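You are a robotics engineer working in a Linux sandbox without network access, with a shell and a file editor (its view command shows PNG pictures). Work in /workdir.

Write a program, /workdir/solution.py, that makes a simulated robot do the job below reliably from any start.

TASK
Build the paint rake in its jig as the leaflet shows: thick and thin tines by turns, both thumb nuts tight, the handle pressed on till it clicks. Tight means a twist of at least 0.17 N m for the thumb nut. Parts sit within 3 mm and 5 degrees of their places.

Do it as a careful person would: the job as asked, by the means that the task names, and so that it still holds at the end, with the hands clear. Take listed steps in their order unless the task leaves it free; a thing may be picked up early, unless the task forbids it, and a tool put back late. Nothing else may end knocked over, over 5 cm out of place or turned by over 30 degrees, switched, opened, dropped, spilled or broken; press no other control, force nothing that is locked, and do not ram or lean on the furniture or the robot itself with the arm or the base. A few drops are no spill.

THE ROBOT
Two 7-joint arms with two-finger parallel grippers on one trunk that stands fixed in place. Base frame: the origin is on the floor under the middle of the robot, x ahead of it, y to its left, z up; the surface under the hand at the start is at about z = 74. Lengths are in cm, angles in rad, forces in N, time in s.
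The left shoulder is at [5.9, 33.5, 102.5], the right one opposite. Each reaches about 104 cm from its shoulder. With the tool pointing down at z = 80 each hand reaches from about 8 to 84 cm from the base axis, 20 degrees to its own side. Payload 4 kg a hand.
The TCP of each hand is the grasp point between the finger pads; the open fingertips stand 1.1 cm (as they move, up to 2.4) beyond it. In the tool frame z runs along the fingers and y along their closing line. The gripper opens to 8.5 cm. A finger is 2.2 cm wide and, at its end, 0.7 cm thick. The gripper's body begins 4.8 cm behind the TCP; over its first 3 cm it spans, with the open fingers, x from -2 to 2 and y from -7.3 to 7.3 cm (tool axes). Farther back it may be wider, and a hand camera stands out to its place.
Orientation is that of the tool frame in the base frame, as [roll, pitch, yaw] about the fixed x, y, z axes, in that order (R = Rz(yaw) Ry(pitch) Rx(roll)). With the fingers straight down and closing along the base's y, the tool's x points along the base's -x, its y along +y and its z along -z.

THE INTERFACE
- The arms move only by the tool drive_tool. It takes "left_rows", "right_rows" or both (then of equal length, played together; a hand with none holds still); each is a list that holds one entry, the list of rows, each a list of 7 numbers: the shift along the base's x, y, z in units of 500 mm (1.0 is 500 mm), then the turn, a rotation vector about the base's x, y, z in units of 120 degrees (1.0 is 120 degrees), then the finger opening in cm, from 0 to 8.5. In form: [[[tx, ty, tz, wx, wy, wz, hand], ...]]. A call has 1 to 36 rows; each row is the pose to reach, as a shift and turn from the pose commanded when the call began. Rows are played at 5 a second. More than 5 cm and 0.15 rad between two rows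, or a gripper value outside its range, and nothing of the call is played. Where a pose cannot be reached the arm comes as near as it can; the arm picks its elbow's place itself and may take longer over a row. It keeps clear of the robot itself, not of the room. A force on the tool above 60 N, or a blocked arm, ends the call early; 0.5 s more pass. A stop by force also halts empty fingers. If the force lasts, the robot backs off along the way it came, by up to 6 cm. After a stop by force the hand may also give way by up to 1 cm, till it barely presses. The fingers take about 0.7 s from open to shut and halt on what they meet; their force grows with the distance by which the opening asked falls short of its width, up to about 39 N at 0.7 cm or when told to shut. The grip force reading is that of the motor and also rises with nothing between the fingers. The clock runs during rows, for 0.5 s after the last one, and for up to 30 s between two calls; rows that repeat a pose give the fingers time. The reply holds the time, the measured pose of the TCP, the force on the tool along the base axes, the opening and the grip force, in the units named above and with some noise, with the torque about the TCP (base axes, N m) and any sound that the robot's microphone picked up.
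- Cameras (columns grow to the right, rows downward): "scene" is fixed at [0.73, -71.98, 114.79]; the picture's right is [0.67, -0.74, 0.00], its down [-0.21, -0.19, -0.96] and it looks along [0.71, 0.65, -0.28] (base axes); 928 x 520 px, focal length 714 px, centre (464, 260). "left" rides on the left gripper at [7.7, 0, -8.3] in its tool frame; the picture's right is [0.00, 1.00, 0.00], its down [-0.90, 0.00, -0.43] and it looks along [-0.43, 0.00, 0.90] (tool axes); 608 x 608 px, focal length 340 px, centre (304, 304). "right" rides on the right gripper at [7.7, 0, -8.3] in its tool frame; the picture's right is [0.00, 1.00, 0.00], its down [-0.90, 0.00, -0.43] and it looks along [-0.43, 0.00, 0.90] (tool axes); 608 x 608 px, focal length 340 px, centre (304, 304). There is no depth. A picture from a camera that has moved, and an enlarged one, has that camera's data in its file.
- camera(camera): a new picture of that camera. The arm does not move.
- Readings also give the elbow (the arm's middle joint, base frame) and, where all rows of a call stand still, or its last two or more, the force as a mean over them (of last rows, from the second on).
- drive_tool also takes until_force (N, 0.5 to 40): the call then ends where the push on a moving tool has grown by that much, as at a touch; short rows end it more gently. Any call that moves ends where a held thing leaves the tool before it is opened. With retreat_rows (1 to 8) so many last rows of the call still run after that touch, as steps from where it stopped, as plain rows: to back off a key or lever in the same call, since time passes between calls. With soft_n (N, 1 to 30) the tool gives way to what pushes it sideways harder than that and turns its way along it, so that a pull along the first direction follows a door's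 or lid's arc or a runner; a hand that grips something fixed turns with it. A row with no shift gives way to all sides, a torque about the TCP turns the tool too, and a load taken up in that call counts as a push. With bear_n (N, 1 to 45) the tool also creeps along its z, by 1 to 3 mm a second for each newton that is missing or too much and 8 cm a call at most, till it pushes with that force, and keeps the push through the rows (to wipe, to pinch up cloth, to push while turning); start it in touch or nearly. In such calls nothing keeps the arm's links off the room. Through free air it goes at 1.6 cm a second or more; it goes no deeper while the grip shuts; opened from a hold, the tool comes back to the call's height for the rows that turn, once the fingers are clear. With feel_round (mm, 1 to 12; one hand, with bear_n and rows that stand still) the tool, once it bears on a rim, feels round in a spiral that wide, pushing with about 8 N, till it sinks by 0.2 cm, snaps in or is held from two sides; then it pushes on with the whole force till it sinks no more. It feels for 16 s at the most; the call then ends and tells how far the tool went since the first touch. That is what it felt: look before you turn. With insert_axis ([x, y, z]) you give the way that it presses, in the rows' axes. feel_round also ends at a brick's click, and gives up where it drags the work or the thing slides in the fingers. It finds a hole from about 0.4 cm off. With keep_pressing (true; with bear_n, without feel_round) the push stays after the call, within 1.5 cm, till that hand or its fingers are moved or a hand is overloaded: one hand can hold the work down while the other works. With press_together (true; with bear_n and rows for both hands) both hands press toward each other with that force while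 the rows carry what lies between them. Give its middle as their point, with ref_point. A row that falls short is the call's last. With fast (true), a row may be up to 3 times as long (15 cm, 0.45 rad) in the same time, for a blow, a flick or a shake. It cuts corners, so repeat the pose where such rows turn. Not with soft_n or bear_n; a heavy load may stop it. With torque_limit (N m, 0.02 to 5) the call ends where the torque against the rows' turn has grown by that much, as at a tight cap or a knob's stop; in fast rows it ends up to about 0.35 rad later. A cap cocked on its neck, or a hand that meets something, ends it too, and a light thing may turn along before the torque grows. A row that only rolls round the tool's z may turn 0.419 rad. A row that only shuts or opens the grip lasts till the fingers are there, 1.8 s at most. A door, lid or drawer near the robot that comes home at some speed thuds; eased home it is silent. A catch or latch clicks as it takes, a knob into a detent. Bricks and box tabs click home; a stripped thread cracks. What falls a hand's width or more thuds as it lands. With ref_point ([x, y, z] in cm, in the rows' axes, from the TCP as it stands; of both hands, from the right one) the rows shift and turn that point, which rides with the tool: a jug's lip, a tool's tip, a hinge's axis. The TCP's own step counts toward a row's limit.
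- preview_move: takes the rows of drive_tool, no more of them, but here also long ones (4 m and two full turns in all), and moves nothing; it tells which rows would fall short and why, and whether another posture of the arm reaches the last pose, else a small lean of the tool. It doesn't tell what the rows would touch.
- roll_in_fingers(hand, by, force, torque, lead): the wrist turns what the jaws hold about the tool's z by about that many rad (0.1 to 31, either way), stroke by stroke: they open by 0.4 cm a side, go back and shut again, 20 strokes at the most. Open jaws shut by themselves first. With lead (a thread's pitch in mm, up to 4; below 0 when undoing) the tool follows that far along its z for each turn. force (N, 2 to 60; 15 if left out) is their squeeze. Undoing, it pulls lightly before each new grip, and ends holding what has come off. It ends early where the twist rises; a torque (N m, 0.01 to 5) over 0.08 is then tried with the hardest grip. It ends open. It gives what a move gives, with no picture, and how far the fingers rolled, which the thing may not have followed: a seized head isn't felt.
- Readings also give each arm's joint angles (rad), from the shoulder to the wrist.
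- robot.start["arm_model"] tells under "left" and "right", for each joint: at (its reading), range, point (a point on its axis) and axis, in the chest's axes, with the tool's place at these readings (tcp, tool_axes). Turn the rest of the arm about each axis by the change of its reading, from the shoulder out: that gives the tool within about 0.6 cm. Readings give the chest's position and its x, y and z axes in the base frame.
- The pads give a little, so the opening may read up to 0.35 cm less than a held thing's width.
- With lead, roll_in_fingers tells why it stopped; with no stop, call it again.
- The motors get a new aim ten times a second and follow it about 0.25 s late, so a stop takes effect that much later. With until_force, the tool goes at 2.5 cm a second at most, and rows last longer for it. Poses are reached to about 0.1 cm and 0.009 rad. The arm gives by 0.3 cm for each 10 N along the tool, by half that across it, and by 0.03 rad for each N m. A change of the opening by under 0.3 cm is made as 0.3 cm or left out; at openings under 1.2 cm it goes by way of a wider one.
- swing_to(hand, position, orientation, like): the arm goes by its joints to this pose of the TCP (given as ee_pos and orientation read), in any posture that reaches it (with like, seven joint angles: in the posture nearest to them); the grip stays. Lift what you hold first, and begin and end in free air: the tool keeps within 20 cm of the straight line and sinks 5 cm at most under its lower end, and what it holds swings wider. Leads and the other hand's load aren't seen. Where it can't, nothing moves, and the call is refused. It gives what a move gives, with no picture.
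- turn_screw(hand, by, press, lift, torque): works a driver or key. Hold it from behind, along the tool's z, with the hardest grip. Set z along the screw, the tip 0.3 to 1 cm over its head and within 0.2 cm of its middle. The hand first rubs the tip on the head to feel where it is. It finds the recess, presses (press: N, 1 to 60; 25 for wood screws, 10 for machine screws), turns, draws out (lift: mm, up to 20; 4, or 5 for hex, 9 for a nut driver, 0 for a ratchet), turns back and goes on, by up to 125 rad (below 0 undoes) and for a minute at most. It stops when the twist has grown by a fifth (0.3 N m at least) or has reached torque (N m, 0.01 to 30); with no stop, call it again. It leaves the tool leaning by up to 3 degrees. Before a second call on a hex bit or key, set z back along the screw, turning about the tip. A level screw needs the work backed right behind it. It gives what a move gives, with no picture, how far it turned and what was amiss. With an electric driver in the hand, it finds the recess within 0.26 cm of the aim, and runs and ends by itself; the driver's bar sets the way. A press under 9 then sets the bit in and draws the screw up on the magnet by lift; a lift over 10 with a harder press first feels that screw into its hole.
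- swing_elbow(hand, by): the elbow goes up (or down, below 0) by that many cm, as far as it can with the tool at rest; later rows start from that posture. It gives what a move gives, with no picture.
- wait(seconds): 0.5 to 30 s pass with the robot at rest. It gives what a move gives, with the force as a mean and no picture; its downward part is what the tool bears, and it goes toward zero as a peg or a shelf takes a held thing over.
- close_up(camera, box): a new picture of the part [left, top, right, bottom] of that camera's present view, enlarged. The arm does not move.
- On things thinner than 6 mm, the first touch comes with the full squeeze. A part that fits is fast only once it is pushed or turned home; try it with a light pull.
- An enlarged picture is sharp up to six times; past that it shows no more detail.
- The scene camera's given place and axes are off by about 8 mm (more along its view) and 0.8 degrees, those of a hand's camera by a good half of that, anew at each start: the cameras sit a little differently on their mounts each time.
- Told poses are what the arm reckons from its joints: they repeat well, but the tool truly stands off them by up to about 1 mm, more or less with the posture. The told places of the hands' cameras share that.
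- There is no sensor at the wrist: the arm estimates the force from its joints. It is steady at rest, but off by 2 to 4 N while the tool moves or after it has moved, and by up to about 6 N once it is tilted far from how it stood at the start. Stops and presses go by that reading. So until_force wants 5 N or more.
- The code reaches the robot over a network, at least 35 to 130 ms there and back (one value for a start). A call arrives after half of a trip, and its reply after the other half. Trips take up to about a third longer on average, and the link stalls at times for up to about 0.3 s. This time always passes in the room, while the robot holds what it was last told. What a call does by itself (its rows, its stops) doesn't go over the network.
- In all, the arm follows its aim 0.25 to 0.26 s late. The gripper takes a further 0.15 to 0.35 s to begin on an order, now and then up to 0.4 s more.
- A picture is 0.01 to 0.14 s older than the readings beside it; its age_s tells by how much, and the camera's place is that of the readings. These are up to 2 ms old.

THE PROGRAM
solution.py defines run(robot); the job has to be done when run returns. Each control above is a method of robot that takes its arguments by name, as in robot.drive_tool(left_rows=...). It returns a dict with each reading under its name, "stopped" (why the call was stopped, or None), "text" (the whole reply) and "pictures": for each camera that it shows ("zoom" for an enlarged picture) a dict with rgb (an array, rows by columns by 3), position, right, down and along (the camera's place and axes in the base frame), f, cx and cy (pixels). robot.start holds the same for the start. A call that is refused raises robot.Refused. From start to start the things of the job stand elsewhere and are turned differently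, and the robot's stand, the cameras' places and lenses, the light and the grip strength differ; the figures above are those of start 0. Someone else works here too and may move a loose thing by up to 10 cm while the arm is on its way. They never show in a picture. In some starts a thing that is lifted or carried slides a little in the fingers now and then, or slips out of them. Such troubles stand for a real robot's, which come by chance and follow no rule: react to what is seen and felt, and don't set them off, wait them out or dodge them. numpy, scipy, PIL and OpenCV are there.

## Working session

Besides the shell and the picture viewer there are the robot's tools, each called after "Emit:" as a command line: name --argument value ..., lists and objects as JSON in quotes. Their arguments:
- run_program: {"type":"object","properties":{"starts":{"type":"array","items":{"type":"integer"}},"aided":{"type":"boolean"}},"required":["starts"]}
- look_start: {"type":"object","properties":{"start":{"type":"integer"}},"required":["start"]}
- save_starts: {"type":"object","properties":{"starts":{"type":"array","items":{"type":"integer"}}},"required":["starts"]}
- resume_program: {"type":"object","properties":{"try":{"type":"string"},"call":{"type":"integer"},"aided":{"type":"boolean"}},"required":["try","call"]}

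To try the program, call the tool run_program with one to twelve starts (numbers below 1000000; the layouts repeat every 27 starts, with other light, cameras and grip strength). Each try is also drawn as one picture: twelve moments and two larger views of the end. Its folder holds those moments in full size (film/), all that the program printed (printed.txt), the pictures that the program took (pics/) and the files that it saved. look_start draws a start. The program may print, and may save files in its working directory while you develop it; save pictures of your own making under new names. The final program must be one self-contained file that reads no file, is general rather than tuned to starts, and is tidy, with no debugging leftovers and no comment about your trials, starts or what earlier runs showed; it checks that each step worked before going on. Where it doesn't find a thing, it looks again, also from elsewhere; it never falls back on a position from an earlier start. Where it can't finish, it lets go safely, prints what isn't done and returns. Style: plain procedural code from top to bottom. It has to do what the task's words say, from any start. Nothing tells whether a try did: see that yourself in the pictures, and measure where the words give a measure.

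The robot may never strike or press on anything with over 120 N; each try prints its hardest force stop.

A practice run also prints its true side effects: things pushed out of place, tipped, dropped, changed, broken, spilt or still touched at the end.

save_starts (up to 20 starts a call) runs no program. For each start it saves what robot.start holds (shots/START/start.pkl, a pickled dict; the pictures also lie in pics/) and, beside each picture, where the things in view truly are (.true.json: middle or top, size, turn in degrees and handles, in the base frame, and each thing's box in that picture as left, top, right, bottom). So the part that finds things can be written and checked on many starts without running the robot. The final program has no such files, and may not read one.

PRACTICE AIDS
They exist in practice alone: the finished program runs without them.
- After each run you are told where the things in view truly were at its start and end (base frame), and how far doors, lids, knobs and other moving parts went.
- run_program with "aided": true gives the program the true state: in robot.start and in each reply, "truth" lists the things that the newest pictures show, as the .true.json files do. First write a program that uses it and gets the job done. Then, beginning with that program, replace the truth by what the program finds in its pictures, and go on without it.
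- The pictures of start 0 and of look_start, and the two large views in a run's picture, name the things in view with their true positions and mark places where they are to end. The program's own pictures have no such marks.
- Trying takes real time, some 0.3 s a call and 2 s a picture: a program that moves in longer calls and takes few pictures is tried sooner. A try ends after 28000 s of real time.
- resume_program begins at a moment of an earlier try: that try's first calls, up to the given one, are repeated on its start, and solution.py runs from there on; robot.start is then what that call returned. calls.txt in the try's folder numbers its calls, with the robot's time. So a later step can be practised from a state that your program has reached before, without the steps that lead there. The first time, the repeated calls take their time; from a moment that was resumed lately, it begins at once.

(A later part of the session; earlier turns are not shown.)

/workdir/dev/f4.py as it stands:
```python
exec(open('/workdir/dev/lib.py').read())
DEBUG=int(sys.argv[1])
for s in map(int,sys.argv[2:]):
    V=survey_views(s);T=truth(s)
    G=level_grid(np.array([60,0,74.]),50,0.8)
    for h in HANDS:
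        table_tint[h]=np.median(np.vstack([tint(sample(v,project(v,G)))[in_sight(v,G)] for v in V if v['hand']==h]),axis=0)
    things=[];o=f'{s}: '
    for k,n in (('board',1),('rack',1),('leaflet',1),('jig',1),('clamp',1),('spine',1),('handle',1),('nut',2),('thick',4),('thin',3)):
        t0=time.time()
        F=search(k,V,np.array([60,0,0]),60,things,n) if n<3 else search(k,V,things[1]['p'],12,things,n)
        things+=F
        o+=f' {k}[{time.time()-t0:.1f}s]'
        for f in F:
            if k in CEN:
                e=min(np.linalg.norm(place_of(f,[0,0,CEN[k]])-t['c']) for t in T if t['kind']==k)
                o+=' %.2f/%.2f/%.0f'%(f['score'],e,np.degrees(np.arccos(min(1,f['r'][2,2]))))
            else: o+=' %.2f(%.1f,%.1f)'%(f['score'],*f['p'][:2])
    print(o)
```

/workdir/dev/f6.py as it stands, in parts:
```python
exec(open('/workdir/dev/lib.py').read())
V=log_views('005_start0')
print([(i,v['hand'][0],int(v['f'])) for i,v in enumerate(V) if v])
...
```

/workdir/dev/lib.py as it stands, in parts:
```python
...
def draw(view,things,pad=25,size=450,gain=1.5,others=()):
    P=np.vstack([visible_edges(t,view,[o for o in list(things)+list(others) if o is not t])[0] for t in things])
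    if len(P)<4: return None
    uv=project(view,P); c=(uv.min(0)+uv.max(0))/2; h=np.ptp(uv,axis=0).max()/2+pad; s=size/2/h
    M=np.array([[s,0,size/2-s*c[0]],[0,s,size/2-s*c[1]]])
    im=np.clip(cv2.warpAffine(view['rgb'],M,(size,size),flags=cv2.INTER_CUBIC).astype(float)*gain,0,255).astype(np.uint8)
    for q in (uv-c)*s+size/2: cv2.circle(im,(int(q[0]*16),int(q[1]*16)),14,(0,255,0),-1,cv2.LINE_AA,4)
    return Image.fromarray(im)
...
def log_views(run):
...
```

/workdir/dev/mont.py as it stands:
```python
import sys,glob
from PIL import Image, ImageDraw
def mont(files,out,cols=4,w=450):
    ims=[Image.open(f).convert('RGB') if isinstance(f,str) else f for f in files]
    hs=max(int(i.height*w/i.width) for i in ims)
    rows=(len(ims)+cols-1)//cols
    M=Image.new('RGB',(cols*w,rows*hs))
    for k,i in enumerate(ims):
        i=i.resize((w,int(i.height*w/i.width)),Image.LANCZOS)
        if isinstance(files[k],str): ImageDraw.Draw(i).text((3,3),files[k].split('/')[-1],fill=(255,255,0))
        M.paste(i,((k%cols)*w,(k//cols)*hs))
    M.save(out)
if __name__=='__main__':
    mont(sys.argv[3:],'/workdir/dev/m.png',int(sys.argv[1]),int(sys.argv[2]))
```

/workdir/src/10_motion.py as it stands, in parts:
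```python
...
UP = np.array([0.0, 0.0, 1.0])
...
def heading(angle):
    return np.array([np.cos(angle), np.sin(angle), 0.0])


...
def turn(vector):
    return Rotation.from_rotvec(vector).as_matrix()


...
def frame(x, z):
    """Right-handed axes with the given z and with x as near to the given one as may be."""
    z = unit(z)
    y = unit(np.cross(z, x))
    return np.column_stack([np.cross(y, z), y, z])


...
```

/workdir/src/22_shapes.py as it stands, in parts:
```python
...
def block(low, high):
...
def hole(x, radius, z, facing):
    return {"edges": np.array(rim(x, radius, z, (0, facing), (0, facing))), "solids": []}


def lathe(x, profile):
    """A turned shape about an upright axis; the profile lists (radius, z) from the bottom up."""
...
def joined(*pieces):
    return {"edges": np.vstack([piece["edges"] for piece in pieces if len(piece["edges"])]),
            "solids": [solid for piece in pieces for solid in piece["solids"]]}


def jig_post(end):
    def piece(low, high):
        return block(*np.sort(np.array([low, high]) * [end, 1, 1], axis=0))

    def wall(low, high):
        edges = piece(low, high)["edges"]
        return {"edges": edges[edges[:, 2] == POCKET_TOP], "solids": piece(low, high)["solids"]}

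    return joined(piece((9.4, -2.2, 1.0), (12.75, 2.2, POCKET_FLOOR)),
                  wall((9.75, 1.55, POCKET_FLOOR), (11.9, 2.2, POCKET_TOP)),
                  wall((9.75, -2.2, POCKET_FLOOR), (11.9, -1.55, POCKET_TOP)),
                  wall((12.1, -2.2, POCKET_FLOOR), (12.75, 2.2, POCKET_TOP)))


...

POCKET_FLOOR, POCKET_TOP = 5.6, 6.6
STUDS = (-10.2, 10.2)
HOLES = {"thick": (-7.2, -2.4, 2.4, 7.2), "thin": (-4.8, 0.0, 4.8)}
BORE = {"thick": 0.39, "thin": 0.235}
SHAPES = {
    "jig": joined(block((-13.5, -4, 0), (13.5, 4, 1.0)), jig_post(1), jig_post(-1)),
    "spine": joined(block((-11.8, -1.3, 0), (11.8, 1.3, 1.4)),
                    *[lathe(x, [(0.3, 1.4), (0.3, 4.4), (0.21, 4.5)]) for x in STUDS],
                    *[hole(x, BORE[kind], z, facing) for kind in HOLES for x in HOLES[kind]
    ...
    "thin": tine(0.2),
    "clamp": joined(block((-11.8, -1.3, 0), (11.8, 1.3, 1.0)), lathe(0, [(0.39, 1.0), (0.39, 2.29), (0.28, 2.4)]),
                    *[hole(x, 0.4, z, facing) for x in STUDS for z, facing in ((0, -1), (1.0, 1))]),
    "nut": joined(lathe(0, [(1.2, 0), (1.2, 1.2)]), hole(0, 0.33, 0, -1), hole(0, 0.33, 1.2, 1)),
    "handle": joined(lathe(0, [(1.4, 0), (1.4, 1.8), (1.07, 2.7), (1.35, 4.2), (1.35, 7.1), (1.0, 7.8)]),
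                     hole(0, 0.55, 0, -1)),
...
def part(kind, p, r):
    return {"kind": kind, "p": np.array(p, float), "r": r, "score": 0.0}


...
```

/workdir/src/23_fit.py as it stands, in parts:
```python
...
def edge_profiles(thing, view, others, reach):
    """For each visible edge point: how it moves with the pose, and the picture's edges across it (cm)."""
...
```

View /workdir/dev/m.png

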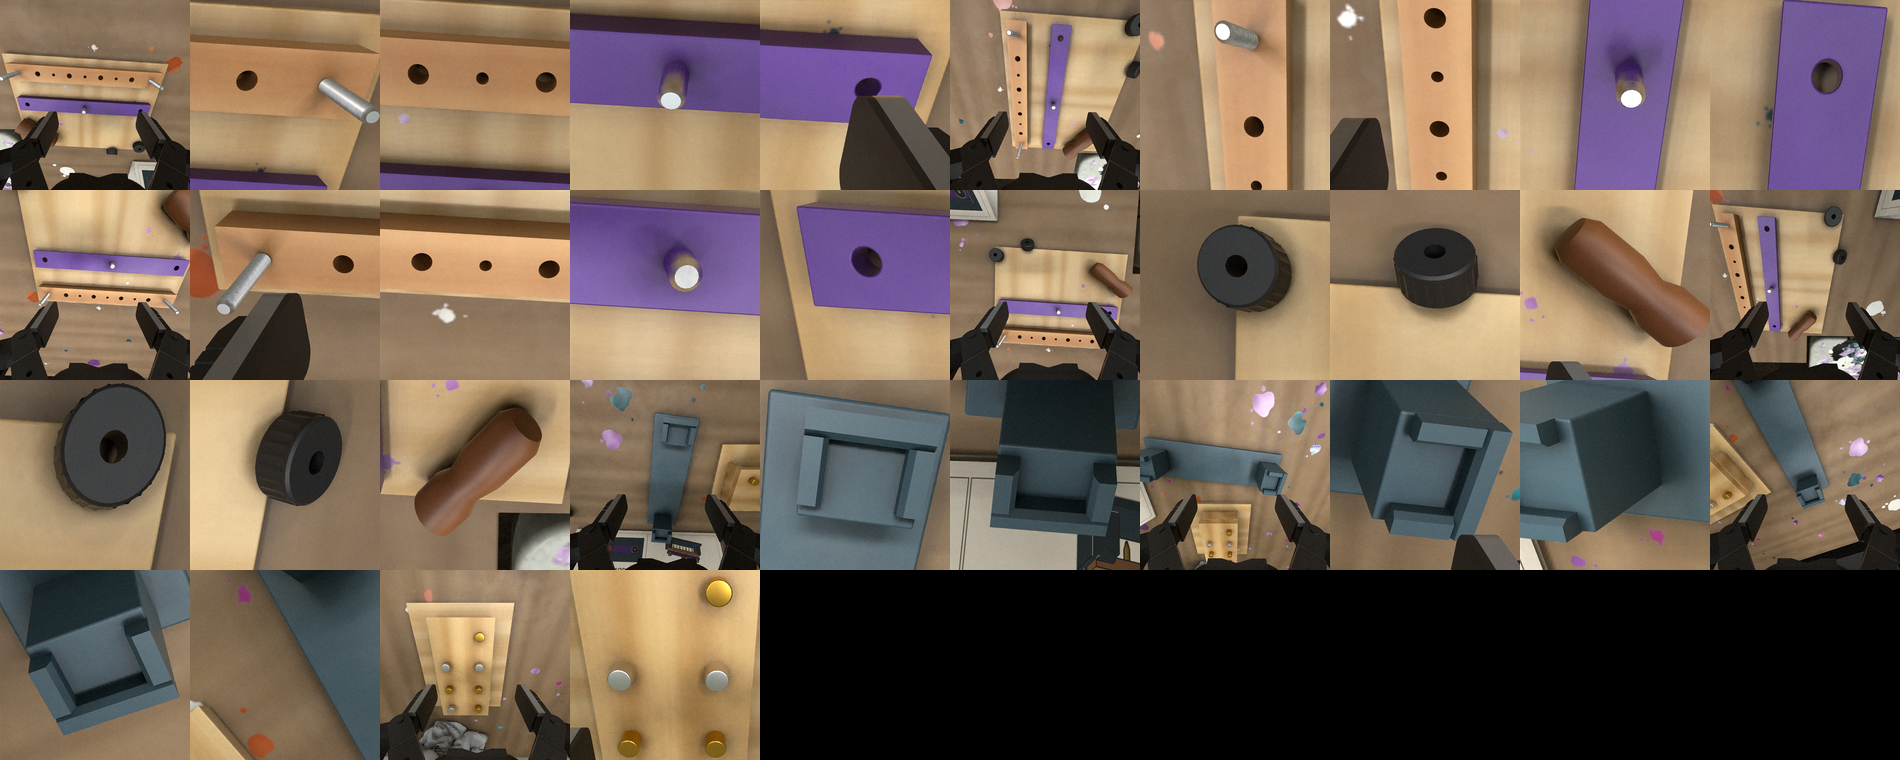

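```bash
cd /workdir; cat > dev/f7.py <<'E'
exec(open('/workdir/dev/lib.py').read())
V=[v for v in log_views('005_start0') if v]
R=[v for v in V if v['hand']=='right'];L=[v for v in V if v['hand']=='left']
def quality(th,views):
    f=[x for x in (edge_profiles(th,v,[],0.12) for v in views) if x]
    m,pl,st,no=(np.concatenate(c) for c in zip(*f))
    return (st*np.exp(-.5*(pl/(1.3*no[:,None]))**2)).max(1).mean()
def tune(kind,make,par,th,views,step=0.02,n=4):
    par=dict(par)
    SHAPES[kind]=make(**par);th=fit(th,views,0.5)
    for it in range(2):
        for k in par:
            best=[]
            for d in np.arange(-n,n+1)*step*(2 if it==0 else .7):
                SHAPES[kind]=make(**{**par,k:par[k]+d})
                t=fit(th,views,0.1);best.append((quality(t,views),par[k]+d,t))
            q,par[k],th=max(best,key=lambda b:b[0])
    SHAPES[kind]=make(**par)
    print(kind,{k:round(float(v),3) for k,v in par.items()},round(q,3),th['p'],round(fit(th,views,.1)['score'],2));return th
def jig(L,W,T,u0,u1,w,F,H,a0,a1,vi,e0):
    def post(end):
        piece=lambda lo,hi: block(*np.sort(np.array([lo,hi])*[end,1,1],axis=0))
        def wall(lo,hi):
            e=piece(lo,hi)['edges'];return {'edges':e[e[:,2]==H],'solids':piece(lo,hi)['solids']}
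        return joined(piece((u0,-w,T),(u1,w,F)),wall((a0,vi,F),(a1,w,H)),wall((a0,-w,F),(a1,-vi,H)),wall((e0,-w,F),(u1,w,H)))
    return joined(block((-L,-W,0),(L,W,T)),post(1),post(-1))
which=sys.argv[1]
if 'j' in which:
    th=tune('jig',jig,dict(T=.8,L=13.5,W=4,u0=9.4,u1=12.75,w=2.2,F=5.6,H=6.6,a0=9.75,a1=11.9,vi=1.55,e0=12.1),part('jig',[60.5,6.4,74],turn(UP*np.radians(173))),L,n=3)
    mont([draw(L[i],[th],10,600,2) for i in (1,2,4,5,7,3)],'dev/m.png',3,600)
if 's' in which:
    def spine(L,W,H,rs,rt,hs,ch,r1,r2): return joined(block((-L,-W,0),(L,W,H)),*[lathe(x,[(rs,H),(rs,hs-ch),(rt,hs)]) for x in STUDS],*[hole(x,{'thick':r1,'thin':r2}[k],H,1) for k in HOLES for x in HOLES[k]])
    tune('spine',spine,dict(L=11.8,W=1.3,H=1.4,rs=.3,rt=.21,hs=4.5,ch=.1,r1=.39,r2=.235),part('spine',[53.3,-31.8,74.9],turn(UP*np.radians(-93))),R[:15],.01,3)
    def clamp(L,W,H,rs,rt,hs,r1): return joined(block((-L,-W,0),(L,W,H)),lathe(0,[(rs,H),(rs,hs-.11),(rt,hs)]),*[hole(x,r1,H,1) for x in STUDS])
    tune('clamp',clamp,dict(L=11.8,W=1.3,H=1.0,rs=.39,rt=.28,hs=2.4,r1=.4),part('clamp',[59.1,-32.2,74.9],turn(UP*np.radians(-93))),R[:15],.01,3)
    def nut(r,H,h): return joined(lathe(0,[(r,0),(r,H)]),hole(0,h,0,-1),hole(0,h,H,1))
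    tune('nut',nut,dict(r=1.2,H=1.2,h=.33),part('nut',[69.7,-20.4,74.9],np.eye(3)),R[15:],.01)
    def handle(r0,z1,rw,zw,r2,z2,z3,r4): return lathe(0,[(r0,0),(r0,z1),(rw,zw),(r2,z2),(r2,z3),(r4,7.8)])
    r=frame(UP,heading(np.radians(52)))
    tune('handle',handle,dict(r0=1.4,z1=1.8,rw=1.07,zw=2.7,r2=1.35,z2=4.2,z3=7.1,r4=1.0),part('handle',np.array([65.2,-41.7,76.3])-3.9*r[:,2],r),R[15:],.015)
E
python3 dev/f7.py js
```

```text
jig {'T': 0.934, 'L': 13.498, 'W': 3.946, 'u0': 9.266, 'u1': 12.71, 'w': 2.2, 'F': 5.638, 'H': 6.438, 'a0': 9.696, 'a1': 11.872, 'vi': 1.55, 'e0': 12.074} 0.696 [60.41  6.34 74.16] 0.84
spine {'L': 11.76, 'W': 1.293, 'H': 1.406, 'rs': 0.273, 'rt': 0.203, 'hs': 4.473, 'ch': 0.101, 'r1': 0.383, 'r2': 0.222} 0.728 [ 53.43 -31.72  74.93] 0.86
clamp {'L': 11.74, 'W': 1.28, 'H': 0.966, 'rs': 0.39, 'rt': 0.28, 'hs': 2.38, 'r1': 0.387} 0.759 [ 59.23 -32.09  74.95] 0.87
nut {'r': 1.233, 'H': 1.099, 'h': 0.33} 0.725 [ 69.81 -20.38  75.07] 0.86
handle {'r0': 1.37, 'z1': 1.67, 'rw': 1.04, 'zw': 2.649, 'r2': 1.32, 'z2': 4.299, 'z3': 7.089, 'r4': 0.96} 0.729 [ 62.81 -44.62  76.33] 0.86
```

View /workdir/dev/m.png

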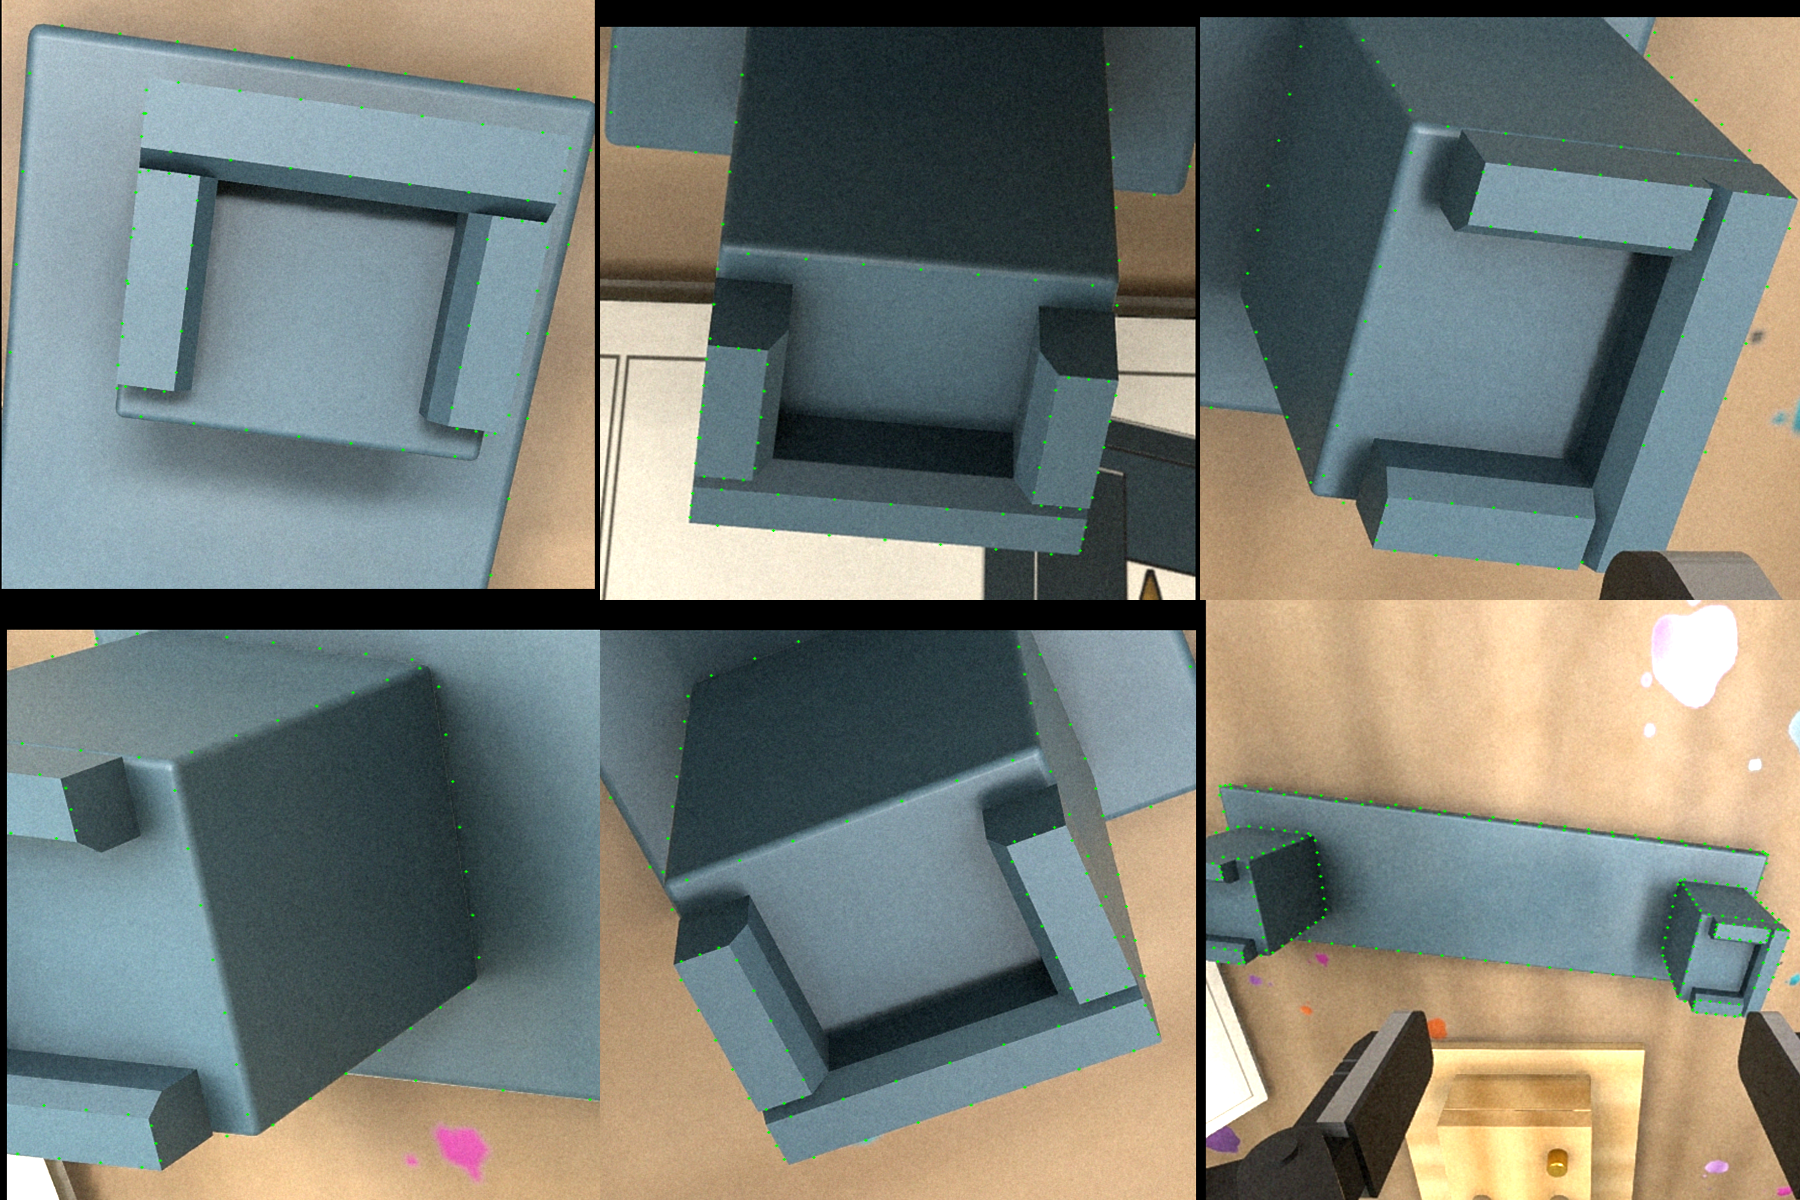

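```bash
cd /workdir; python3 - <<'E'
s=open('src/22_shapes.py').read()
for a,b in [("piece((9.4, -2.2, 1.0), (12.75, 2.2, POCKET_FLOOR))","piece((9.27, -2.18, 1.1), (12.72, 2.18, POCKET_FLOOR))"),
("wall((9.75, 1.55, POCKET_FLOOR), (11.9, 2.2","wall((9.7, 1.55, POCKET_FLOOR), (11.88, 2.2"),
("wall((9.75, -2.2, POCKET_FLOOR), (11.9, -1.55","wall((9.7, -2.2, POCKET_FLOOR), (11.88, -1.55"),
("wall((12.1, -2.2, POCKET_FLOOR), (12.75,","wall((12.08, -2.2, POCKET_FLOOR), (12.72,"),
("= 5.6, 6.6","= 5.8, 6.6"),("block((-13.5, -4, 0), (13.5, 4, 1.0))","block((-13.48, -3.96, 0.1), (13.48, 3.96, 1.1))"),
("block((-11.8, -1.3, 0), (11.8, 1.3, 1.4))","block((-11.78, -1.29, 0), (11.78, 1.29, 1.4))"),
("[(0.3, 1.4), (0.3, 4.4), (0.21, 4.5)]","[(0.28, 1.4), (0.28, 4.4), (0.205, 4.5)]"),
('{"thick": 0.39, "thin": 0.235}','{"thick": 0.385, "thin": 0.23}'),
("block((-11.8, -1.3, 0), (11.8, 1.3, 1.0))","block((-11.77, -1.28, 0.02), (11.77, 1.28, 0.99))"),
("hole(x, 0.4, z, facing)","hole(x, 0.39, z, facing)"),
("[(1.2, 0), (1.2, 1.2)]","[(1.22, 0.07), (1.22, 1.15)]"),
("[(1.4, 0), (1.4, 1.8), (1.07, 2.7), (1.35, 4.2), (1.35, 7.1), (1.0, 7.8)]","[(1.38, 0), (1.38, 1.7), (1.05, 2.65), (1.33, 4.3), (1.33, 7.1), (0.97, 7.8)]")]:
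    assert a in s,a; s=s.replace(a,b)
open('src/22_shapes.py','w').write(s)
E
python3 dev/f4.py 1 0 19 | grep  "leaflet"
```

```text
    leaflet [78.25  0.75 75.  ] 1.51 [0.49] 0.48 0.44
    leaflet [118.5   10.25  75.  ] 1.57 [0.29] 0.26 0.44
    leaflet [111.75  27.75  75.  ] 0.2 [0.44] 0.43 0.61
    leaflet [98.75 24.75 75.  ] 0.23 [0.39] 0.39 0.58
    leaflet [118.5  -9.5  75. ] 1.57 [0.27] 0.27 0.39
0:  board[2.5s] 0.74(60.9,-32.2) rack[1.5s] 0.73(60.4,27.9) leaflet[2.3s] jig[1.8s] 0.68/0.14/0 clamp[3.8s] 0.79/0.17/0 spine[3.7s] 0.83/0.14/0 handle[0.6s] 0.75/0.13/91 nut[4.6s] 0.81/0.18/3 0.75/0.21/36 thick[0.4s] 0.84/0.12/0 0.83/0.12/0 0.82/0.12/0 0.82/0.11/0 thin[0.4s] 0.77/0.14/0 0.74/0.14/0 0.70/0.14/0
    leaflet [84.   17.75 75.  ] 1.49 [0.44] 0.47 0.45
    leaflet [118.25  29.    75.  ] 1.57 [0.22] 0.22 0.42
    leaflet [100.    20.25  75.  ] 0.11 [0.26] 0.24 0.77
    leaflet [101.25   5.75  75.  ] 0.46 [0.34] 0.35 0.5
    leaflet [118.5  11.5  75. ] 1.57 [0.25] 0.27 0.2
19:  board[2.2s] 0.74(68.7,-16.3) rack[1.1s] 0.74(65.5,37.9) leaflet[2.0s] jig[2.2s] 0.75/0.13/0 clamp[2.9s] 0.74/0.14/1 spine[4.7s] 0.76/0.13/0 handle[0.7s] 0.82/0.21/90 nut[5.0s] 0.77/0.11/3 0.75/0.12/3 thick[0.4s] 0.86/0.10/0 0.86/0.10/0 0.84/0.12/0 0.82/0.10/0 thin[0.4s] 0.76/0.12/0 0.71/0.12/0 0.69/0.12/0
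```

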